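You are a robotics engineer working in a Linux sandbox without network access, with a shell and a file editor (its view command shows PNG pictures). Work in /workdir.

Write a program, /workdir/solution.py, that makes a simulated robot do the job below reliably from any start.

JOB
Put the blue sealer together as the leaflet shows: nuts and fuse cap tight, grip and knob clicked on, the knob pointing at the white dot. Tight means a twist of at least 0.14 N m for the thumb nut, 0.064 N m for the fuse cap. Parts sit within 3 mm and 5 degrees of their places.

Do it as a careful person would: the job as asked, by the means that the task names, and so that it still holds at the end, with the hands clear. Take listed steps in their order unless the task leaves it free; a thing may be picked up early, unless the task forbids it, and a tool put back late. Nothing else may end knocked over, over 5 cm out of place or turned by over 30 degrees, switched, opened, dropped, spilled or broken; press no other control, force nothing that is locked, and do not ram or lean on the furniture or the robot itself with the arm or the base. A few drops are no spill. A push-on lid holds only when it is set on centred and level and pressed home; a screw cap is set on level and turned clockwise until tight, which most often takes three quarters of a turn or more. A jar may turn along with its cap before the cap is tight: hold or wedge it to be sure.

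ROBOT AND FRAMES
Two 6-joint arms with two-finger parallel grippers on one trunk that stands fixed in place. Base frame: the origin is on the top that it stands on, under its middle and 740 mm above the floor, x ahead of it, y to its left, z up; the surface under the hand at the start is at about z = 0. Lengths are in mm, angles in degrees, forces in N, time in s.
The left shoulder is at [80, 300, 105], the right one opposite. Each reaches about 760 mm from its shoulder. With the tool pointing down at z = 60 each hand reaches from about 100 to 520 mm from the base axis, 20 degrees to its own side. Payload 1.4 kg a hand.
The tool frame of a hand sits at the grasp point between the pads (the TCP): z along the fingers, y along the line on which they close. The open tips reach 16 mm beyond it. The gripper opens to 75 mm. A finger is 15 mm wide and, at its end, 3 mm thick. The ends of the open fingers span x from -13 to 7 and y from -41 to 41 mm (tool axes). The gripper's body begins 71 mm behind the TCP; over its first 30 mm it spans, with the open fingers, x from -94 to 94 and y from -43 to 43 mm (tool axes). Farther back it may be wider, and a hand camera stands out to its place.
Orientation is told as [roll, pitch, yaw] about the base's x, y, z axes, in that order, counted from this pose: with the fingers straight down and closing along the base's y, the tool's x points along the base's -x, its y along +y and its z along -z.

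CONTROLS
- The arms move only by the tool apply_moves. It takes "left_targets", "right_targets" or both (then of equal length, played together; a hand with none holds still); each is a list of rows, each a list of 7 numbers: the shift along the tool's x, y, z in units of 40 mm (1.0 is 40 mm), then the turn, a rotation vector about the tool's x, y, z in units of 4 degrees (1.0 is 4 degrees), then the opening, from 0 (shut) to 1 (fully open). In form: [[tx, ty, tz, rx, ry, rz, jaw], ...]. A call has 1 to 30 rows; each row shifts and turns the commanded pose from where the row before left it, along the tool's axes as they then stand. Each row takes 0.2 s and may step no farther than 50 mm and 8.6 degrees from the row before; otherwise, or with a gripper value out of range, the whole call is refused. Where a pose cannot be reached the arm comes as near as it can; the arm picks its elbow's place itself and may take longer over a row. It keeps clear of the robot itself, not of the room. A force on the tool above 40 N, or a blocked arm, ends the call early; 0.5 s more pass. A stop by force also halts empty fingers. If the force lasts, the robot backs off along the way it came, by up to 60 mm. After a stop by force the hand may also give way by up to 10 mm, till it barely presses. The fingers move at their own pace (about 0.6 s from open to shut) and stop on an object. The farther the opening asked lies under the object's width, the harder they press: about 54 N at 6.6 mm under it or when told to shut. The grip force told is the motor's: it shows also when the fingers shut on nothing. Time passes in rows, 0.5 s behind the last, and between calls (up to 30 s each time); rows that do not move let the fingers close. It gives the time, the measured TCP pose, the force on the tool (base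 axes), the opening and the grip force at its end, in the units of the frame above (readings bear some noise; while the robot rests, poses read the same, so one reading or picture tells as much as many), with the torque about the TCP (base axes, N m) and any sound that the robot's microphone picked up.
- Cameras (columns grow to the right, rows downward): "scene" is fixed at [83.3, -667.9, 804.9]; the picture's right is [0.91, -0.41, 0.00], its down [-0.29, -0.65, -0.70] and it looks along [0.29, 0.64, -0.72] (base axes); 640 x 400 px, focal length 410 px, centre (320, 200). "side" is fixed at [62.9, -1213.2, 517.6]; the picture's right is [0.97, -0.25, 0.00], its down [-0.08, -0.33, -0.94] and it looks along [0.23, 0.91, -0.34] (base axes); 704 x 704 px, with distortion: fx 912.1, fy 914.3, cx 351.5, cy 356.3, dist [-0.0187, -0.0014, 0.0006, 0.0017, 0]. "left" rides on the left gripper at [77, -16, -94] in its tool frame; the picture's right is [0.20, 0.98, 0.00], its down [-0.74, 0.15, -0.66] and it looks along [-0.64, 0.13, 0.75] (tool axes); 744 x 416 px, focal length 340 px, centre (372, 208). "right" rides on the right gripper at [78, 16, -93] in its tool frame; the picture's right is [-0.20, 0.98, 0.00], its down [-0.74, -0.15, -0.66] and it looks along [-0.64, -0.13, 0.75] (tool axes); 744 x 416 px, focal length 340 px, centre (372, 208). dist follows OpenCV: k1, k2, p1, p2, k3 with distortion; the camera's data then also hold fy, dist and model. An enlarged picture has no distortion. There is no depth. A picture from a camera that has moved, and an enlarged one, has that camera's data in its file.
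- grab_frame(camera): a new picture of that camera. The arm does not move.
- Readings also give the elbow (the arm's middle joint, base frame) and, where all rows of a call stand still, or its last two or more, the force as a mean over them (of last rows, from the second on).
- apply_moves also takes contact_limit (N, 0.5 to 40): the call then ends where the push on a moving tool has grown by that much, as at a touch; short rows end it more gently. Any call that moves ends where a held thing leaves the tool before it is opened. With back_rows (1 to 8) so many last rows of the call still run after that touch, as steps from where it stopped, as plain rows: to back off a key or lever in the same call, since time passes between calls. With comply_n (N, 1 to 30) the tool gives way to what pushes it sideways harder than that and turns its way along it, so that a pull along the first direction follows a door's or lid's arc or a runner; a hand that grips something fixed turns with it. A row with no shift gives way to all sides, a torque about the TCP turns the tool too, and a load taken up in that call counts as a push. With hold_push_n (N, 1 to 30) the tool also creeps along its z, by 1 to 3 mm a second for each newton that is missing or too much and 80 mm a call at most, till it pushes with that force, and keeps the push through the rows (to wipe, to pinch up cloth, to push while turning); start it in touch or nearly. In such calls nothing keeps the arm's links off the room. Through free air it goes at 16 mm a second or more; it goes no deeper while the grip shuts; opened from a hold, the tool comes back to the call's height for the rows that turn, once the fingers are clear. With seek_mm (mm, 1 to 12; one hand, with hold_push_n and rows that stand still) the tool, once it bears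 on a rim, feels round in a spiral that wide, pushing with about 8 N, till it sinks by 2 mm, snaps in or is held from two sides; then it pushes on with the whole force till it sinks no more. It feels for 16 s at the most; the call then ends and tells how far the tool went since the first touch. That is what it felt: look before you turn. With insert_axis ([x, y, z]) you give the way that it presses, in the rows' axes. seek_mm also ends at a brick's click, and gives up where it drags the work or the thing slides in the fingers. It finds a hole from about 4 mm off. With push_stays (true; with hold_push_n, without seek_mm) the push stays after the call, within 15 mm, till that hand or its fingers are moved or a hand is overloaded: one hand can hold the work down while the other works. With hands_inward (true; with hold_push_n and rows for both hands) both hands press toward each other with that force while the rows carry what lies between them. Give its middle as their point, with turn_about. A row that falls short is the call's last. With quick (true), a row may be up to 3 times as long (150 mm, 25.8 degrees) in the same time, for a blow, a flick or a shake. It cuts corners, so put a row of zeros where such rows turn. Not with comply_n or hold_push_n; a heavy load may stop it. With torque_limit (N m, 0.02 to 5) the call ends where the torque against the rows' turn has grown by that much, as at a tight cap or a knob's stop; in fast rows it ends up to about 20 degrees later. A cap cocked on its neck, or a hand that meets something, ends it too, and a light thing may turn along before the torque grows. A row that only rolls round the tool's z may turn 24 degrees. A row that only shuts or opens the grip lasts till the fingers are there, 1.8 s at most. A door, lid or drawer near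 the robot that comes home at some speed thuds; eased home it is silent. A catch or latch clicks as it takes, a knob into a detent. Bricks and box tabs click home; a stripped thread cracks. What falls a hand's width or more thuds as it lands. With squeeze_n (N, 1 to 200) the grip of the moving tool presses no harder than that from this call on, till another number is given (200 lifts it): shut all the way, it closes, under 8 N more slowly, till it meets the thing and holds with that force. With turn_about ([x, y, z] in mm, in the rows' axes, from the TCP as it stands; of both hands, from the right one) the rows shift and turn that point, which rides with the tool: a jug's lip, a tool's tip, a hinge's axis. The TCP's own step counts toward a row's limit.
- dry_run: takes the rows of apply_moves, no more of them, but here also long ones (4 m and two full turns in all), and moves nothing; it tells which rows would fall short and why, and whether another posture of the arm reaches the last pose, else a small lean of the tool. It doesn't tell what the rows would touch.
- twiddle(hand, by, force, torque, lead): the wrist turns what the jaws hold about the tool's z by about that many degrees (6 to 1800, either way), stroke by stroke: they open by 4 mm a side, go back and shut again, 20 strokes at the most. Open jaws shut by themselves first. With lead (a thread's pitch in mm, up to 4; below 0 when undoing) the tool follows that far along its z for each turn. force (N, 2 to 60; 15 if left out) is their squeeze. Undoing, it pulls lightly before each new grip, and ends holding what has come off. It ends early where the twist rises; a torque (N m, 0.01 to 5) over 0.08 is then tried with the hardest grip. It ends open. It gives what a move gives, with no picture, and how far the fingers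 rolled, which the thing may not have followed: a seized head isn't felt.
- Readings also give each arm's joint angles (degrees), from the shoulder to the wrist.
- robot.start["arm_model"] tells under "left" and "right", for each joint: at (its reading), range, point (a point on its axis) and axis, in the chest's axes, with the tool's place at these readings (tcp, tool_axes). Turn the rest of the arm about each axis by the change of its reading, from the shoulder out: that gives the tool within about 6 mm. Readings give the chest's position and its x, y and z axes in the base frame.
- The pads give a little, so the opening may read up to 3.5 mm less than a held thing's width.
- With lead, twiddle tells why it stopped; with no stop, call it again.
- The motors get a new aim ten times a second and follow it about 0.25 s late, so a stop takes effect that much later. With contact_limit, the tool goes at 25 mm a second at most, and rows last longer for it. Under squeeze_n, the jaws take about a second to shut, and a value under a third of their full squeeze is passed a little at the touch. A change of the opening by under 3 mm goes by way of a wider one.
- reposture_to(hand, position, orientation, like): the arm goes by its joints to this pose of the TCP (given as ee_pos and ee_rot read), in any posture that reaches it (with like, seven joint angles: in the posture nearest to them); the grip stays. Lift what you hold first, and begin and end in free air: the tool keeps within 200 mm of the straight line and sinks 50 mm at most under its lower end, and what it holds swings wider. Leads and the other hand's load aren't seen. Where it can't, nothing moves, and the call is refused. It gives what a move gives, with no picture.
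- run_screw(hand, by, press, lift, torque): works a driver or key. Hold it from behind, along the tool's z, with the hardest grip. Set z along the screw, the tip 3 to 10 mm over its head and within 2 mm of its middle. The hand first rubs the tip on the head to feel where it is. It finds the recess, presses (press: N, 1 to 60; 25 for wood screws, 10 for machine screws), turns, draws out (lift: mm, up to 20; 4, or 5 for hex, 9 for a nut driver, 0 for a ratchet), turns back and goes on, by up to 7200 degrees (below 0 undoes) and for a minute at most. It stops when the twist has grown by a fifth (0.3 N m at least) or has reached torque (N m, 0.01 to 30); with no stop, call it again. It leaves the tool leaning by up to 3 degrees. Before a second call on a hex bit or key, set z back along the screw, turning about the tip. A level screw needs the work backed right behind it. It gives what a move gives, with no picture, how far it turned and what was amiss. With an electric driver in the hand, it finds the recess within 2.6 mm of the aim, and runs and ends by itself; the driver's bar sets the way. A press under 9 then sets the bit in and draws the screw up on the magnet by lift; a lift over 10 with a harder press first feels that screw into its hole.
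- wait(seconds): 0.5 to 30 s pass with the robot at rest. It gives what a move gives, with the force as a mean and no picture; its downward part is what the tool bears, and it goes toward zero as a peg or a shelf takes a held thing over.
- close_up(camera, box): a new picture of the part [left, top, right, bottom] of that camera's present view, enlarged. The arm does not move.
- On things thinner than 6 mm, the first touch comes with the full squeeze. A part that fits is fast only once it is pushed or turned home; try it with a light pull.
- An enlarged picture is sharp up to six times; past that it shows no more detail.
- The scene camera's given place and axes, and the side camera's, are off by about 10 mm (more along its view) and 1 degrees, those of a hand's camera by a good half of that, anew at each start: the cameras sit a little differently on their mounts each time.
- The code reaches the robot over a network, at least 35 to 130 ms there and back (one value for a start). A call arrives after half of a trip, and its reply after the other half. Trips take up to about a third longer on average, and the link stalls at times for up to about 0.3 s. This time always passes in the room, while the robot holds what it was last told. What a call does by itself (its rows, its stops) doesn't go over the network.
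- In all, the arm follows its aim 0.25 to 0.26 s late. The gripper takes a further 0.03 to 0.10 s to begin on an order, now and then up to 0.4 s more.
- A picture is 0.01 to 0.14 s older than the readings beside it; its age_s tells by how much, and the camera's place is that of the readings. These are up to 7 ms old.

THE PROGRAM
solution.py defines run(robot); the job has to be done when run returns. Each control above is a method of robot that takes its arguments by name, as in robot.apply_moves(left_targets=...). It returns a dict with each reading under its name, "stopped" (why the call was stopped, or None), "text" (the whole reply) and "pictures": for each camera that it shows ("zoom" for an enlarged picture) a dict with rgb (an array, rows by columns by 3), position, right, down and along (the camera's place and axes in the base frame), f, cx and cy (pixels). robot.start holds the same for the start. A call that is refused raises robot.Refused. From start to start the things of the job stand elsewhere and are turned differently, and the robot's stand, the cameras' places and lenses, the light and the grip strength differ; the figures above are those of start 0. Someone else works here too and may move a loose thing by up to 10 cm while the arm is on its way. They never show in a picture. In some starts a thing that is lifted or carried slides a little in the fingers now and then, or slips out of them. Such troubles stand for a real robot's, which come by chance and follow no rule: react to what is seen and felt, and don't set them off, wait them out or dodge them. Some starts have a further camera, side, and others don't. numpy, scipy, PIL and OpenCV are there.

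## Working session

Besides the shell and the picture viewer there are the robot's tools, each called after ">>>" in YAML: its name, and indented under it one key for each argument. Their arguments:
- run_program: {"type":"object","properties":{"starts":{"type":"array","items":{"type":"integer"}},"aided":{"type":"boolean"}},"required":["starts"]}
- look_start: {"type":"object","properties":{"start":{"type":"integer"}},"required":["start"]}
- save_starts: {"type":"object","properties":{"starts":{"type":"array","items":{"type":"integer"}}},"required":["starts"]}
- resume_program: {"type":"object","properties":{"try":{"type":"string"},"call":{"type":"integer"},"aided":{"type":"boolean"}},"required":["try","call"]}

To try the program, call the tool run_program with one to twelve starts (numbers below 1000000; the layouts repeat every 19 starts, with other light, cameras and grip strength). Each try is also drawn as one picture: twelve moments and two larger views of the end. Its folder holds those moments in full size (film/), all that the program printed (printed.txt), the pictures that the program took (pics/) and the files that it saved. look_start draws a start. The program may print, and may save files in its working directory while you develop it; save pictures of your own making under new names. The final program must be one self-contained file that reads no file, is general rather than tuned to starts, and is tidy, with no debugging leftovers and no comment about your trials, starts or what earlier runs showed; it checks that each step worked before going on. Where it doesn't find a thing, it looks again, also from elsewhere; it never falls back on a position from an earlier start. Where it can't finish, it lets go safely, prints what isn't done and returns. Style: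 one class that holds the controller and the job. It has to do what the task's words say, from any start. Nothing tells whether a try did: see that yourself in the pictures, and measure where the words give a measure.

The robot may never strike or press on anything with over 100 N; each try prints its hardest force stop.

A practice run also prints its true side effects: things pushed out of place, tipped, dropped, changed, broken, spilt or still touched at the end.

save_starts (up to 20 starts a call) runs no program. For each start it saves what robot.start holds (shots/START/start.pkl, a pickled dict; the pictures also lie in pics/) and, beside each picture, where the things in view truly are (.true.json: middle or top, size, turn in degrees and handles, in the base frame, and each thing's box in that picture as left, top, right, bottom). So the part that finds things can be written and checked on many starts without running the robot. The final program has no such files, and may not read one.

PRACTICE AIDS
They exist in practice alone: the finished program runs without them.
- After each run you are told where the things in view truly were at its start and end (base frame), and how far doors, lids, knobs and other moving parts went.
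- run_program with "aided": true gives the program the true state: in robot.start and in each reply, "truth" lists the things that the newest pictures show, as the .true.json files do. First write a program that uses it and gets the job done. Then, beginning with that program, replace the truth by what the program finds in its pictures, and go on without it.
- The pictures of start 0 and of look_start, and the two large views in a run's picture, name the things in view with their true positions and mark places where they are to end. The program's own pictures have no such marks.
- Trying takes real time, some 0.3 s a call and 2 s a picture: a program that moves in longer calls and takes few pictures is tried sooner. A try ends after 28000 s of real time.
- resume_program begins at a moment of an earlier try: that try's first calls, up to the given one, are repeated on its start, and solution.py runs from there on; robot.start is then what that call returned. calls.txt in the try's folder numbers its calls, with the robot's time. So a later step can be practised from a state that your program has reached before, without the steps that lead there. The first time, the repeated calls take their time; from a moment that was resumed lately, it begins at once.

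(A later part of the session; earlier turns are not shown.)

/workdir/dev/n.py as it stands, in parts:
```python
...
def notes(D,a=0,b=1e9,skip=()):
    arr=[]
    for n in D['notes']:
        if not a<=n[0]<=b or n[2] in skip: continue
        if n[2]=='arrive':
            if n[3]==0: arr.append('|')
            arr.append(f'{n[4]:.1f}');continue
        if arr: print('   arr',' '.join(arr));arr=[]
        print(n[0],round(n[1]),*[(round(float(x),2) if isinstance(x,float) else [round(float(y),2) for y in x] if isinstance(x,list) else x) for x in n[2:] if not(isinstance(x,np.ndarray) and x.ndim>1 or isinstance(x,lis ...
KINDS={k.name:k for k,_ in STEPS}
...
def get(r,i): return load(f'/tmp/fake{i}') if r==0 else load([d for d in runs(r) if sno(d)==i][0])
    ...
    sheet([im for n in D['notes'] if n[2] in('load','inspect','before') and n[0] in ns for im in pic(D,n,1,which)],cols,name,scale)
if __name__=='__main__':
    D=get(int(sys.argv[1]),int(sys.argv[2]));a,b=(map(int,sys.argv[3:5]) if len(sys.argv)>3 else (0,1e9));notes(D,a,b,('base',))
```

>>> run_program:
  starts: [0,3,13,5,10,16]

```text
start 0: the program ran to its end; ended at 466 s after 342 calls; force stops 0; side effects: none; picture: runs/020_start0/film.png
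truly, at the start (base frame, mm): sealer base middle [333.0, 37.0, 45.0], turned -91.0 degrees; insulating bar middle [208.0, 308.0, 7.0], turned -57.0 degrees; heating element middle [378.0, 318.0, 18.0], turned -91.0 degrees; strip cover middle [542.0, 327.0, 8.0], turned -136.0 degrees; clamp strip middle [582.0, -291.0, 4.0], turned -111.0 degrees; clamp strip middle [474.0, -270.0, 4.0], turned 87.0 degrees; fuse middle [314.0, 379.0, 24.0], turned 89.0 degrees; pressure arm middle [117.0, 42.0, 23.0], turned -91.0 degrees; hinge pin middle [204.0, 144.0, 7.0], turned 135.0 degrees; thumb nut middle [259.0, -174.0, 9.0], turned -91.0 degrees; thumb nut middle [176.0, -105.0, 9.0], turned 105.0 degrees; thumb nut middle [450.0, -107.0, 9.0], turned 159.0 degrees; thumb nut middle [422.0, -195.0, 9.0], turned -112.0 degrees; fuse cap middle [232.0, -365.0, 11.0], turned -101.0 degrees; timer knob middle [421.0, -273.0, 9.0], turned -80.0 degrees; palm grip middle [245.0, -238.0, 13.0], turned 89.0 degrees
truly, at the end (base frame, mm): sealer base middle [333.0, 37.0, 45.0], turned -91.0 degrees; insulating bar middle [358.0, 57.0, 57.0], turned -91.0 degrees; heating element middle [378.0, 51.0, 54.0], turned 89.0 degrees; strip cover middle [357.0, 55.0, 59.0], turned 89.0 degrees; clamp strip middle [332.0, 57.0, 56.0], turned -91.0 degrees; clamp strip middle [479.0, -206.0, 10.0], turned 102.0 degrees; fuse middle [314.0, 379.0, 24.0], turned 89.0 degrees; pressure arm middle [117.0, 42.0, 23.0], turned -91.0 degrees; hinge pin middle [204.0, 144.0, 7.0], turned 135.0 degrees; thumb nut middle [259.0, -174.0, 9.0], turned -91.0 degrees; thumb nut middle [383.0, 56.0, 69.0], turned 179.0 degrees; thumb nut middle [450.0, -107.0, 9.0], turned 159.0 degrees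; thumb nut middle [422.0, -195.0, 9.0], turned -112.0 degrees; fuse cap middle [232.0, -365.0, 11.0], turned -101.0 degrees; timer knob middle [421.0, -273.0, 9.0], turned -80.0 degrees; palm grip middle [245.0, -238.0, 13.0], turned 89.0 degrees
insulating bar [-0.   0.4]
heating element SETBACK the left arm was stopped: stopped in row 6 (left hand): the held thing left the tool; the commanded pose is now the measured one
strip cover [0.9 0.6]
clamp strip SETBACK the right arm was stopped: stopped in row 8 (right hand): the held thing left the tool; the commanded pose is now the measured one
clamp strip [0.4 0.4]
thumb nut [0.9 0.4]
sim 465 cpu 60 real 737 {'apply_moves': 512, 'close_up': 81, 'grab_frame': 77} calls 342

start 3: the program ran to its end; ended at 618 s after 461 calls; force stops 0; side effects: none; picture: runs/020_start3/film.png
truly, at the start (base frame, mm): sealer base middle [412.0, 316.0, 45.0], turned -88.0 degrees; insulating bar middle [118.0, 454.0, 7.0], turned -104.0 degrees; heating element middle [308.0, 614.0, 18.0], turned -89.0 degrees; strip cover middle [446.0, 581.0, 8.0], turned 91.0 degrees; clamp strip middle [555.0, 6.0, 4.0], turned 175.0 degrees; clamp strip middle [458.0, 24.0, 4.0], turned -85.0 degrees; fuse middle [241.0, 673.0, 24.0], turned 91.0 degrees; pressure arm middle [265.0, 296.0, 23.0], turned -95.0 degrees; hinge pin middle [533.0, 644.0, 7.0], turned -10.0 degrees; thumb nut middle [124.0, 197.0, 9.0], turned -95.0 degrees; thumb nut middle [388.0, 20.0, 9.0], turned 76.0 degrees; thumb nut middle [302.0, 121.0, 9.0], turned 101.0 degrees; thumb nut middle [294.0, 33.0, 9.0], turned 70.0 degrees; fuse cap middle [187.0, 14.0, 11.0], turned -59.0 degrees; timer knob middle [333.0, -18.0, 9.0], turned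 7.0 degrees; palm grip middle [98.0, 102.0, 13.0], turned -27.0 degrees
truly, at the end (base frame, mm): sealer base middle [412.0, 316.0, 45.0], turned -88.0 degrees; insulating bar middle [436.0, 337.0, 57.0], turned -88.0 degrees; heating element middle [240.0, 22.0, 4.0], turned 113.0 degrees; strip cover middle [435.0, 337.0, 58.0], turned 92.0 degrees; clamp strip middle [410.0, 335.0, 56.0], turned -88.0 degrees; clamp strip middle [461.0, 337.0, 56.0], turned 92.0 degrees; fuse middle [241.0, 673.0, 24.0], turned 91.0 degrees; pressure arm middle [265.0, 296.0, 23.0], turned -95.0 degrees; hinge pin middle [533.0, 644.0, 7.0], turned -10.0 degrees; thumb nut middle [124.0, 197.0, 9.0], turned -95.0 degrees; thumb nut middle [388.0, 20.0, 9.0], turned 76.0 degrees; thumb nut middle [302.0, 121.0, 9.0], turned 101.0 degrees; thumb nut middle [461.0, 337.0, 69.0], turned 71.0 degrees; fuse cap middle [187.0, 14.0, 11.0], turned -59.0 degrees; timer knob middle [333.0, -18.0, 9.0], turned 7.0 degrees; palm grip middle [98.0, 102.0, 13.0], turned -27.0 degrees
insulating bar SETBACK the insulating bar does not go in
heating element SETBACK the heating element could not be taken in a way that suits its place
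strip cover [-0.2  0.5]
clamp strip [1.1 0.9]
clamp strip [0.4 1.1]
thumb nut [1.7 0.5]
sim 618 cpu 79 real 998 {'apply_moves': 699, 'close_up': 111, 'grab_frame': 103} calls 461

start 13: the program ran to its end; ended at 428 s after 361 calls; force stops 0; side effects: none; picture: runs/020_start13/film.png
truly, at the start (base frame, mm): sealer base middle [361.0, 134.0, 45.0], turned -90.0 degrees; insulating bar middle [481.0, 240.0, 7.0], turned 94.0 degrees; heating element middle [385.0, 399.0, 18.0], turned -91.0 degrees; strip cover middle [542.0, 403.0, 8.0], turned 165.0 degrees; clamp strip middle [404.0, -100.0, 4.0], turned -87.0 degrees; clamp strip middle [526.0, -221.0, 4.0], turned 145.0 degrees; fuse middle [321.0, 460.0, 24.0], turned 89.0 degrees; pressure arm middle [137.0, 48.0, 23.0], turned 85.0 degrees; hinge pin middle [232.0, 362.0, 7.0], turned 35.0 degrees; thumb nut middle [255.0, 41.0, 9.0], turned -176.0 degrees; thumb nut middle [224.0, -3.0, 9.0], turned -140.0 degrees; thumb nut middle [356.0, -46.0, 9.0], turned 90.0 degrees; thumb nut middle [290.0, -97.0, 9.0], turned 62.0 degrees; fuse cap middle [95.0, -155.0, 11.0], turned -24.0 degrees; timer knob middle [473.0, -101.0, 9.0], turned -18.0 degrees; palm grip middle [212.0, -138.0, 13.0], turned -11.0 degrees
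truly, at the end (base frame, mm): sealer base middle [362.0, 134.0, 45.0], turned -90.0 degrees; insulating bar middle [385.0, 155.0, 57.0], turned 91.0 degrees; heating element middle [385.0, 155.0, 62.0], turned 90.0 degrees; strip cover middle [386.0, 155.0, 58.0], turned 90.0 degrees; clamp strip middle [411.0, 154.0, 56.0], turned -90.0 degrees; clamp strip middle [360.0, 154.0, 56.0], turned -89.0 degrees; pressure arm middle [137.0, 48.0, 23.0], turned 85.0 degrees; hinge pin middle [232.0, 362.0, 7.0], turned 35.0 degrees; thumb nut middle [255.0, 41.0, 9.0], turned -176.0 degrees; thumb nut middle [411.0, 155.0, 69.0], turned -119.0 degrees; thumb nut middle [356.0, -46.0, 9.0], turned 90.0 degrees; thumb nut middle [290.0, -97.0, 9.0], turned 62.0 degrees; fuse cap middle [95.0, -155.0, 11.0], turned -24.0 degrees; timer knob middle [473.0, -101.0, 9.0], turned -18.0 degrees; palm grip middle [212.0, -138.0, 13.0], turned -11.0 degrees; sealer leaflet middle [619.0, 129.0, 133.0], turned -90.0 degrees
insulating bar [0.1 0.5]
heating element [0.1 0.5]
strip cover [-0.1  0.8]
clamp strip [0.6 0.6]
clamp strip [0.6 0.5]
thumb nut [-1.3  1.1]
sim 428 cpu 62 real 762 {'apply_moves': 516, 'close_up': 87, 'grab_frame': 91} calls 361

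start 5: the program ran to its end; ended at 503 s after 408 calls; force stops 0; side effects: ss pin is still touched; picture: runs/020_start5/film.png
truly, at the start (base frame, mm): sealer base middle [409.0, 231.0, 45.0], turned -90.0 degrees; insulating bar middle [60.0, 463.0, 7.0], turned -107.0 degrees; heating element middle [392.0, 503.0, 18.0], turned -93.0 degrees; strip cover middle [574.0, 512.0, 8.0], turned 54.0 degrees; clamp strip middle [403.0, -23.0, 4.0], turned -89.0 degrees; clamp strip middle [553.0, -106.0, 4.0], turned 29.0 degrees; pressure arm middle [220.0, 190.0, 23.0], turned -91.0 degrees; hinge pin middle [143.0, 248.0, 7.0], turned 125.0 degrees; thumb nut middle [284.0, 72.0, 9.0], turned 107.0 degrees; thumb nut middle [293.0, -29.0, 9.0], turned 70.0 degrees; thumb nut middle [327.0, 49.0, 9.0], turned -178.0 degrees; thumb nut middle [267.0, 122.0, 9.0], turned -127.0 degrees; fuse cap middle [173.0, -74.0, 11.0], turned 77.0 degrees; timer knob middle [381.0, -129.0, 9.0], turned -2.0 degrees; palm grip middle [228.0, -15.0, 13.0], turned -63.0 degrees; black divider middle [393.0, -267.0, 20.0], turned -90.0 degrees
truly, at the end (base frame, mm): sealer base middle [409.0, 231.0, 45.0], turned -90.0 degrees; insulating bar middle [60.0, 463.0, 7.0], turned -107.0 degrees; heating element middle [392.0, 503.0, 18.0], turned -93.0 degrees; strip cover middle [433.0, 255.0, 58.0], turned -90.0 degrees; clamp strip middle [403.0, -23.0, 4.0], turned -89.0 degrees; clamp strip middle [553.0, -106.0, 4.0], turned 29.0 degrees; pressure arm middle [431.0, 238.0, 90.0], turned -89.0 degrees; hinge pin middle [425.0, 106.0, 78.0], turned -89.0 degrees; thumb nut middle [284.0, 72.0, 9.0], turned 107.0 degrees; thumb nut middle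 [293.0, -29.0, 9.0], turned 70.0 degrees; thumb nut middle [327.0, 49.0, 9.0], turned -178.0 degrees; thumb nut middle [267.0, 122.0, 9.0], turned -127.0 degrees; fuse cap middle [371.0, 309.0, 77.0], turned 158.0 degrees; timer knob middle [372.0, 196.0, 60.0], turned -90.0 degrees; palm grip middle [228.0, -15.0, 13.0], turned -63.0 degrees; sealer leaflet middle [605.0, 185.0, 133.0], turned -92.0 degrees
strip cover [-0.2  0.7]
fuse [-3.6  0.8]
timer knob [0.7 1.5]
fuse cap [2.8 0.1]
pressure arm SETBACK the pressure arm does not go in
  r = _umath_linalg.det(a, signature=signature)
Traceback (most recent call last):
  File "solution.py", line 1593, in run
    try: experiment(s)
         ~~~~~~~~~~^^^
  File "solution.py", line 1613, in experiment
    try: s.install(kind,goal)
         ~~~~~~~~~^^^^^^^^^^^
  File "solution.py", line 1536, in install
    self.press(hand, self.tool_for(hand, goal, 0), self.base[:3, :3] @ kind.way, 30 if kind.clicks else 8)
    ~~~~~~~~~~^^^^^^^^^^^^^^^^^^^^^^^^^^^^^^^^^^^^^^^^^^^^^^^^^^^^^^^^^^^^^^^^^^^^^^^^^^^^^^^^^^^^^^^^^^^^
  File "solution.py", line 1454, in press
    self.note("press", depth, np.array(self.reply[hand + "_wrist_force"]), step_between(tool, self.tool(hand)), self.reply.get("heard"))
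                                                                           ~~~~~~~~~~~~^^^^^^^^^^^^^^^^^^^^^^^
  File "solution.py", line 53, in step_between
    return np.concatenate([pose[..., :3, 3], Rotation.from_matrix(pose[..., :3, :3]).as_rotvec(degrees=True)], -1)
                                             ~~~~~~~~~~~~~~~~~~~~^^^^^^^^^^^^^^^^^^^
  File "scipy/spatial/transform/_rotation.pyx", line 1159, in scipy.spatial.transform._rotation.Rotation.from_matrix
numpy.linalg.LinAlgError: SVD did not converge
sim 503 cpu 57 real 865 {'apply_moves': 570, 'close_up': 116, 'grab_frame': 121} calls 408

start 10: the program ran to its end; ended at 364 s after 285 calls; force stops 0; side effects: ss pin is still touched; picture: runs/020_start10/film.png
truly, at the start (base frame, mm): sealer base middle [386.0, 220.0, 45.0], turned -88.0 degrees; insulating bar middle [170.0, 451.0, 7.0], turned -100.0 degrees; heating element middle [372.0, 503.0, 18.0], turned -91.0 degrees; strip cover middle [617.0, 476.0, 8.0], turned 165.0 degrees; clamp strip middle [390.0, -28.0, 4.0], turned -91.0 degrees; clamp strip middle [462.0, -57.0, 4.0], turned -81.0 degrees; fuse middle [308.0, 564.0, 24.0], turned 89.0 degrees; pressure arm middle [192.0, 219.0, 23.0], turned -93.0 degrees; hinge pin middle [455.0, 436.0, 7.0], turned 106.0 degrees; thumb nut middle [289.0, 148.0, 9.0], turned -8.0 degrees; thumb nut middle [287.0, 77.0, 9.0], turned -93.0 degrees; thumb nut middle [311.0, 33.0, 9.0], turned 88.0 degrees; thumb nut middle [333.0, -8.0, 9.0], turned 70.0 degrees; fuse cap middle [248.0, -18.0, 11.0], turned 117.0 degrees; timer knob middle [345.0, -72.0, 9.0], turned 168.0 degrees; palm grip middle [112.0, -2.0, 13.0], turned 140.0 degrees
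truly, at the end (base frame, mm): sealer base middle [397.0, 224.0, 45.0], turned -84.0 degrees; insulating bar middle [170.0, 451.0, 7.0], turned -100.0 degrees; heating element middle [372.0, 503.0, 18.0], turned -91.0 degrees; strip cover middle [579.0, 415.0, 8.0], turned 171.0 degrees; clamp strip middle [390.0, -28.0, 4.0], turned -91.0 degrees; clamp strip middle [462.0, -57.0, 4.0], turned -81.0 degrees; fuse middle [350.0, 298.0, 66.0], turned 128.0 degrees; pressure arm middle [181.0, 220.0, 23.0], turned -88.0 degrees; hinge pin middle [427.0, 102.0, 78.0], turned -85.0 degrees; thumb nut middle [289.0, 148.0, 9.0], turned -8.0 degrees; thumb nut middle [287.0, 77.0, 9.0], turned -93.0 degrees; thumb nut middle [311.0, 33.0, 9.0], turned 88.0 degrees; thumb nut middle [333.0, -8.0, 9.0], turned 70.0 degrees; fuse cap middle [350.0, 298.0, 77.0], turned -172.0 degrees; timer knob middle [363.0, 186.0, 59.0], turned -86.0 degrees; palm grip middle [112.0, -2.0, 13.0], turned 140.0 degrees
strip cover SETBACK the strip cover was not caught
fuse [-2.3  0.3]
timer knob [-0.9  1.4]
fuse cap [2.7 0.2]
pressure arm SETBACK the left arm was stopped: stopped in row 1 (left hand): the held thing left the tool; the commanded pose is now the measured one
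  r = _umath_linalg.det(a, signature=signature)
Traceback (most recent call last):
  File "solution.py", line 1593, in run
    try: experiment(s)
         ~~~~~~~~~~^^^
  File "solution.py", line 1613, in experiment
    try: s.install(kind,goal)
         ~~~~~~~~~^^^^^^^^^^^
  File "solution.py", line 1536, in install
    self.press(hand, self.tool_for(hand, goal, 0), self.base[:3, :3] @ kind.way, 30 if kind.clicks else 8)
    ~~~~~~~~~~^^^^^^^^^^^^^^^^^^^^^^^^^^^^^^^^^^^^^^^^^^^^^^^^^^^^^^^^^^^^^^^^^^^^^^^^^^^^^^^^^^^^^^^^^^^^
  File "solution.py", line 1454, in press
    self.note("press", depth, np.array(self.reply[hand + "_wrist_force"]), step_between(tool, self.tool(hand)), self.reply.get("heard"))
                                                                           ~~~~~~~~~~~~^^^^^^^^^^^^^^^^^^^^^^^
  File "solution.py", line 53, in step_between
    return np.concatenate([pose[..., :3, 3], Rotation.from_matrix(pose[..., :3, :3]).as_rotvec(degrees=True)], -1)
                                             ~~~~~~~~~~~~~~~~~~~~^^^^^^^^^^^^^^^^^^^
  File "scipy/spatial/transform/_rotation.pyx", line 1159, in scipy.spatial.transform._rotation.Rotation.from_matrix
numpy.linalg.LinAlgError: SVD did not converge
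sim 364 cpu 43 real 568 {'apply_moves': 375, 'close_up': 74, 'grab_frame': 72} calls 285

start 16: the program ran to its end; ended at 413 s after 357 calls; force stops 0; side effects: none; picture: runs/020_start16/film.png
truly, at the start (base frame, mm): sealer base middle [414.0, 314.0, 45.0], turned -90.0 degrees; insulating bar middle [156.0, 517.0, 7.0], turned -51.0 degrees; heating element middle [363.0, 607.0, 18.0], turned -75.0 degrees; strip cover middle [461.0, 566.0, 8.0], turned -91.0 degrees; clamp strip middle [393.0, 75.0, 4.0], turned 79.0 degrees; clamp strip middle [477.0, 84.0, 4.0], turned -84.0 degrees; pressure arm middle [154.0, 250.0, 23.0], turned -93.0 degrees; hinge pin middle [219.0, 651.0, 7.0], turned 171.0 degrees; thumb nut middle [249.0, 226.0, 9.0], turned 101.0 degrees; thumb nut middle [211.0, 133.0, 9.0], turned 119.0 degrees; thumb nut middle [272.0, 146.0, 9.0], turned 85.0 degrees; thumb nut middle [318.0, 152.0, 9.0], turned -114.0 degrees; fuse cap middle [322.0, 60.0, 11.0], turned -146.0 degrees; timer knob middle [317.0, 5.0, 9.0], turned 42.0 degrees; palm grip middle [223.0, 31.0, 13.0], turned 46.0 degrees; black divider middle [393.0, -167.0, 20.0], turned -90.0 degrees
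truly, at the end (base frame, mm): sealer base middle [414.0, 314.0, 45.0], turned -90.0 degrees; insulating bar middle [156.0, 517.0, 7.0], turned -51.0 degrees; heating element middle [363.0, 607.0, 18.0], turned -75.0 degrees; strip cover middle [438.0, 335.0, 58.0], turned -90.0 degrees; clamp strip middle [393.0, 75.0, 4.0], turned 79.0 degrees; clamp strip middle [477.0, 84.0, 4.0], turned -84.0 degrees; pressure arm middle [154.0, 250.0, 23.0], turned -93.0 degrees; hinge pin middle [431.0, 189.0, 77.0], turned -90.0 degrees; thumb nut middle [249.0, 226.0, 9.0], turned 101.0 degrees; thumb nut middle [211.0, 133.0, 9.0], turned 119.0 degrees; thumb nut middle [272.0, 146.0, 9.0], turned 85.0 degrees; thumb nut middle [318.0, 152.0, 9.0], turned -114.0 degrees; fuse cap middle [375.0, 392.0, 77.0], turned -102.0 degrees; timer knob middle [376.0, 279.0, 59.0], turned -91.0 degrees; palm grip middle [372.0, 463.0, 18.0], turned -58.0 degrees; sealer leaflet middle [614.0, 325.0, 133.0], turned -90.0 degrees
strip cover [-0.2  0.4]
fuse [-2.2  0.6]
timer knob [-0.8  0.6]
fuse cap [2.9 0.2]
pressure arm SETBACK the left arm was stopped: out of reach
hinge pin [0.5 0.9]
palm grip SETBACK the palm grip is not to be seen in its place
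sim 413 cpu 51 real 648 {'apply_moves': 422, 'close_up': 85, 'grab_frame': 86} calls 357
```

```bash
cd /workdir/dev; export OMP_NUM_THREADS=1; python - <<'E'
s=open('n.py').read()
s=s.replace("if not a<=n[0]<=b or n[2] in skip: continue","if not a<=n[0]<=b or n[2] in skip or n[2] in KINDS: continue")
s=s.replace("isinstance(x,list) and isinstance(x[0],int))","isinstance(x,list) and isinstance(x[0],int) or x is None)")
s=s.replace("        print(n[0],round(n[1]),","        if n[2]=='misses': print('    miss',np.round(n[3:5],1),n[5]);continue\n        print(n[0],round(n[1]),")
s+='''
def calls(D,a,b,off=0):
    for i,(name,k,r) in enumerate(D['log'],1+off):
        if a<=i<=b and name=='apply_moves':
            h='left' if 'left_targets' in k else 'right'
            print(i,h[0],len(k[h+'_targets']),r['time'],r[h+'_ee_pos'],r[h+'_ee_rot'],r[h+'_wrist_force'],r[h+'_grip_width'],r[h+'_grasp_force'],r.get('heard') or '',(r['stopped'] or '')[:70],[x for x in r if 'reach' in x] or '')
'''
s=s.replace("if __name__=='__main__':\n    D=get(int(sys.argv[1]),int(sys.argv[2]));a,b=(map(int,sys.argv[3:5]) if len(sys.argv)>3 else (0,1e9));notes(D,a,b,('base',))\n","")
s+="if __name__=='__main__':\n    D=get(int(sys.argv[1]),int(sys.argv[2]));a,b=(map(int,sys.argv[3:5]) if len(sys.argv)>3 else (0,1e9));notes(D,a,b,('base',))\n"
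open('n.py','w').write(s)
E
python n.py 20 5 55 500
```

```text
   arr | 1.4 2.1 0.6
60 73 gripped fuse 5.4 [-0.5  0.1  1.5  0.2  0.1  0.3]
68 82 load fuse 0.81 [ 0.4  0.4 -0.5  0.5  0.9  0.3] [0.38, 0.4]
    miss [34.2  1.1] [-0.5 -0.9 34.2 -1.3  0.3  0.7]
   arr | 2.0 0.8
74 86 load fuse 0.87 [ 0.1 -0.  -0.   0.2 -0.2  0.1] [0.33, 0.54]
    miss [17.6  1.9] [ 1.9 -0.1 17.6 -0.  -0.2 -0.3]
   arr | 0.7
79 89 load fuse 0.89 [-0.1  0.1  0.1  0.4  0.   0.1] [0.42, 0.54]
    miss [17.1  0.7] [ 0.7 -0.1 17.1 -0.3 -0.  -0. ]
84 92 load fuse 0.97 [ 0.4 -0.  -0.5  0.1 -0.6 -0. ] [0.05, 0.35]
    miss [7.9 0.3] [-0.1  0.2  7.9 -0.1 -0.4  0.2]
89 94 load fuse 0.33 [ 0.4  0.9 -0.5  0.4  0.   0.2] [0.01, -0.0]
    miss [-0.9  1.3] [-0.9  1.  -0.9 -0.9  0.1  0.2]
97 100 inspect fuse 0.82 [-0.3  0.7 -3.6  0.9 -0.5  0.3] [0.52, 0.44]
100 109 examined timer knob [0.72] 100
100 109 plan timer knob left 2.75 True 0.94 0.94
102 114 before timer knob 0.79 [ 7.2  2.  -0.3  0.1  0.4  2.6] 102
   arr | 1.0
106 122 gripped timer knob 24.6 [ 0.2 -0.2  1.  -0.5  0.3  0.3]
114 133 load timer knob 0.57 [ 3.3  0.  -6.2  1.2  0.1  1. ] [0.3, 0.36]
    miss [33.5  7.2] [-4.3  5.4 33.3 -0.3  0.9 -1.3]
   arr | 1.5 0.6
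120 137 load timer knob 0.64 [ 0.1 -0.1  0.1  1.8  1.   0.3] [0.38, 0.4]
    miss [14.8  0.5] [-0.2 -0.3 14.4 -1.3  1.8 -0.7]
125 140 load timer knob 0.63 [-0.  -0.1  0.   0.7 -0.2  0.8] [0.37, 0.39]
    miss [2.9 0.5] [-0.1  0.2  2.8 -0.5  0.3 -1.2]
127 143 press 6 [-0.5 -0.2  5.7] [ 0.7  0.2  0.7 -0.   0.  -0. ]
128 144 press 12 [ 0.8 -0.1 10.5] [ 0.7 -0.   0.9 -0.7  0.1  0.2]
129 146 press 18 [-0.8 -0.4 13.8] [ 0.8 -0.1  1.2 -0.9  0.2  0.2]
130 147 press 24 [-1.2  1.4 16.1] [ 0.8 -0.3  1.4 -0.9  0.2  0.3]
131 148 press 30 [-1.5  2.1 19. ] [ 0.4 -0.4  1.8 -1.4  0.3  0.2]
132 149 press 36 [-1.   2.6 24.5] [ 0.5 -0.5  2.  -1.9  0.4  0.5]
133 150 press 42 [-3.   2.5 26.5] [ 0.6 -1.1  3.1 -2.1  0.3  0.4]
134 151 press 48 [-3.   2.8 27.8] [ 1.7 -2.7  6.1 -1.9  0.1  0.2]
135 152 press 54 [-4.8  3.5 32. ] [ 1.1 -3.   7.  -2.   0.2  0. ]
140 153 load timer knob 0.66 [-0.1 -0.3  0.1  0.7  0.1  0.5] [0.4, 0.44]
    miss [0.6 0.8] [-0.8  0.1  0.4  2.5 -0.7  0.6]
148 159 inspect timer knob 0.6 [ 0.7  0.   0.5 -1.1  0.9 -5.2] [0.58, 0.79]
151 167 examined fuse cap [0.75] 151
151 167 plan fuse cap left 0.66 True 1.0 1.0
153 170 before fuse cap 0.67 [-1.5  2.8  1.6 -0.   0.2 -1.3] 153
   arr | 1.8 0.5
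158 177 gripped fuse cap 18.3 [ 1.2  0.   2.4  0.1 -0.3  0.2]
166 188 load fuse cap 0.67 [ 0.8  0.3 -3.  -0.  -0.9  0.2] [0.4, 0.59]
    miss [41.8  2.2] [ 2.2  0.1 41.8 -0.1 -0.7 -0.6]
   arr | 0.8 0.6
172 192 load fuse cap 0.52 [ 0.7  0.1  0.2  0.  -4.9  0.1] [0.26, 0.38]
    miss [25.2  0.6] [-0.5  0.3 25.2 -0.2 -4.7 -0.4]
177 195 load fuse cap 0.53 [-0.  -0.   0.1 -0.2  0.1  0.2] [0.27, 0.34]
    miss [20.5  1.3] [-1.3  0.1 20.5 -0.  -0.5  0.1]
182 202 load fuse cap 0.52 [-0.  -0.1 -0.   0.1 -0.3  0.1] [0.25, 0.36]
    miss [20.4  2.7] [-2.5  0.9 20.4  0.1 -0.7  0.1]
187 210 load fuse cap 0.52 [-0.   0.  -0.  -0.3 -0.1 -0.2] [0.22, 0.37]
    miss [20.5  2.8] [-2.8 -0.1 20.5  0.3 -0.2  0.4]
   arr | 1.2 1.2 0.3
195 217 load fuse cap 0.49 [-0.1 -0.   0.  -0.3 -0.5 -0.1] [0.31, 0.39]
    miss [25.3  0.9] [ 0.8 -0.5 25.3  0.3 -0.6 -0.1]
200 220 load fuse cap 0.48 [ 0.1  0.  -0.  -0.2  0.1 -0.3] [0.3, 0.34]
    miss [14.4  1.1] [-0.7  0.9 14.4  0.   0.2  0.3]
205 224 load fuse cap 0.49 [-0.6  0.4  1.4 -0.4  4.5  0.1] [0.23, 0.35]
    miss [5.7 0.8] [-0.4  0.7  5.7  0.2  4.4  0. ]
213 230 inspect fuse cap 0.57 [-0.4 -0.2  5.9 -1.2  1.9  0.8] [0.47, 0.74]
213 230 strokes left 33 [0.1 0.1]
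218 239 inspect fuse cap 0.52 [ 0.   0.1  5.1 -0.   1.5  1.1] [0.55]
   arr | 0.5
224 252 stroke 32 0.05 19.4 [-0.9 -0.3 18.5]
228 261 stroke 32 0.03 18.7 [-0.9 -0.9 18. ]
232 272 stroke 31 -0.07 19.0 [-1.2 -1.3 18.6] eft hand): the torque grew by the amount
243 285 tight [0.0, 0.06, 0.1, 0.12, 0.12, 0.11, 0.14, 0.16, 0.29]
249 290 inspect fuse cap 0.5 [ 0.   0.1  2.8 -0.4 -0.9  0.6] [0.4]
251 295 examined pressure arm [0.82, 0.69] 251
251 295 plan pressure arm left 1.49 True 0.98 0.98
253 300 before pressure arm 0.46 [ 4.4 -0.7  2.8  0.   0.3 -0.1] 253
   arr | 2.3 0.1
258 308 gripped pressure arm 27.7 [ 0.6  0.1  0.1  0.3 -0.1 -0.1]
266 318 load pressure arm 0.69 [ 3.3  0.1 -3.1  0.8 -0.3 -0.3] [0.36, 0.44]
    miss [41.8  6.7] [-6.3  0.1 41.7 -0.7 -0.1  0.9]
   arr | 3.3 1.2 1.0 0.8
274 325 load pressure arm 0.68 [ 0.3  0.   0.1  0.4 -0.2 -0.1] [0.28, 0.32]
    miss [24.4  0.7] [-0.4 -0.4 24.2 -0.3 -0.1  0. ]
279 328 load pressure arm 0.68 [ 0.1  0.  -0.2  0.   0.1  0. ] [0.24, 0.28]
    miss [22.2  0.9] [-0.7 -0.2 21.2  0.3 -0.4  0.2]
284 336 load pressure arm 0.65 [-0.4 -0.1 -1.8 -0.9  0.6  0.3] [0.37, 0.28]
    miss [23.3  1.4] [-1.1 -0.2 22.5  1.3  0.3  0.3]
289 344 load pressure arm 0.61 [-0.5  0.  -0.5  0.7 -0.  -0. ] [0.35, 0.28]
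    miss [22.7  0.8] [-0.7  0.1 21.  -0.1 -0.7  0.1]
   arr | 1.1 0.7
296 349 load pressure arm 0.66 [ 0.2  0.   0.6 -0.2 -0.  -0.2] [0.37, 0.3]
    miss [25.   0.9] [ 0.  -0.3 24.4 -0.1  0.2 -0.2]
301 352 load pressure arm 0.59 [-4.8 -0.   2.6 -2.4 -0.4  0.1] [0.26, 0.34]
    miss [13.6  6.1] [ 5.8  0.4 12.5  2.1 -0.4  0.6]
306 360 load pressure arm 0.56 [-0.4  0.7  2.2 -0.9 -0.8  0.2] [0.26, 0.24]
    miss [14.8  3.2] [-1.2  1.4 13.3  1.1 -0.6  0.6]
311 367 load pressure arm 0.52 [ 0.9  0.  -0.6 -0.7  0.5  0.1] [0.24, 0.32]
    miss [16.   4.8] [-4.4  1.4 14.   0.6  0.8  0.2]
   arr | 0.7
317 372 load pressure arm 0.49 [ 3.4 -0.1 -7.4  1.1  2.5  0.1] [0.38, 0.29]
    miss [38.6  5.6] [-5.3 -0.1 32.5 -0.   2.5 -0.5]
   arr | 1.7 1.1 1.0
324 378 load pressure arm 0.48 [-0.  -0.1 -2.3  0.3  0.6 -0.1] [0.39, 0.24]
    miss [27.6  1. ] [-0.7 -0.2 26.5 -0.4  0.4 -0.2]
329 381 load pressure arm 0.48 [-0.8  0.2 -3.6 -0.   2.1 -0.1] [0.41, 0.13]
    miss [23.1  0.9] [-0.7 -0.  17.7 -0.1  2.2  0.1]
334 389 load pressure arm 0.52 [-2.8 -0.1  3.4  0.1  0.1  0. ] [0.41, 0.21]
    miss [15.2  3.9] [ 3.7  1.1 15.   0.4  0.1 -0. ]
339 396 load pressure arm 0.52 [ 1.2  0.1  0.2 -0.2  0.8  0. ] [0.44, 0.18]
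    miss [16.3  4. ] [-3.6  0.8 14.6  0.7  0.7  0.4]
340 399 setback the pressure arm does not go in
349 415 examined hinge pin [0.72] 349
349 415 plan hinge pin left 6.53 False 1.0 1.0
351 423 before hinge pin 0.82 [-2.9 -1.1  0.9 -0.3  0.1  2.2] 351
   arr | 2.2 0.7
356 431 gripped hinge pin 16.6 [ 0.7 -0.  -0.3  0.2 -0.3 -0. ]
366 453 examined hinge pin [0.64] 366
366 453 plan hinge pin right 3.72 True 0.92 0.87
368 457 before hinge pin 0.81 [-0.9 -0.7  1.4  0.   0.   0.1] 368
   arr | 2.2 1.7 0.3
374 466 gripped hinge pin 16.6 [ 1.3 -0.   3.7 -0.2 -0.4 -0.2]
382 475 load hinge pin 0.75 [-2.8 -0.   4.   0.  -0.3  0.5] [0.3, 0.82]
    miss [54.8 24.3] [-54.8   4.1  23.5   1.1  -0.3   0.7]
   arr | 4.5 0.7
388 480 load hinge pin 0.76 [ 1.2  0.1 -0.9 -0.  -0.5 -0.1] [0.69, 0.44]
    miss [53.2  2.2] [-53.2  -1.4  -0.3   0.1  -0.4  -0.9]
   arr | 1.2 0.5
394 484 load hinge pin 0.74 [-0.4 -0.1  0.6 -0.1 -0.5 -0.2] [0.65, 0.3]
    miss [52.5  0.5] [-52.5  -0.3  -0.3  -0.   -0.3   0.4]
399 487 load hinge pin 0.63 [-0.6  0.1  0.8 -0.  -0.3  0.2] [0.66, 0.47]
    miss [48.8  2.5] [-48.8   2.2  -0.4  -0.2   0.1   0.2]
404 494 load hinge pin 0.63 [ 0.3 -0.1 -0.  -0.1 -0.5 -0.2] [0.63, 0.31]
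    miss [43.1  0.8] [-43.1  -0.5  -0.2  -0.2  -0.5   0.9]
406 501 press 6 [-4.4 -3.  -2.4] [ 2.1  0.1 -1.9  0.9  1.1 -0.9]
407 502 press 12 [-2.6 -0.3 -0.9] [ 0.2  1.1 -1.9  0.8  1.7 -1. ]
```

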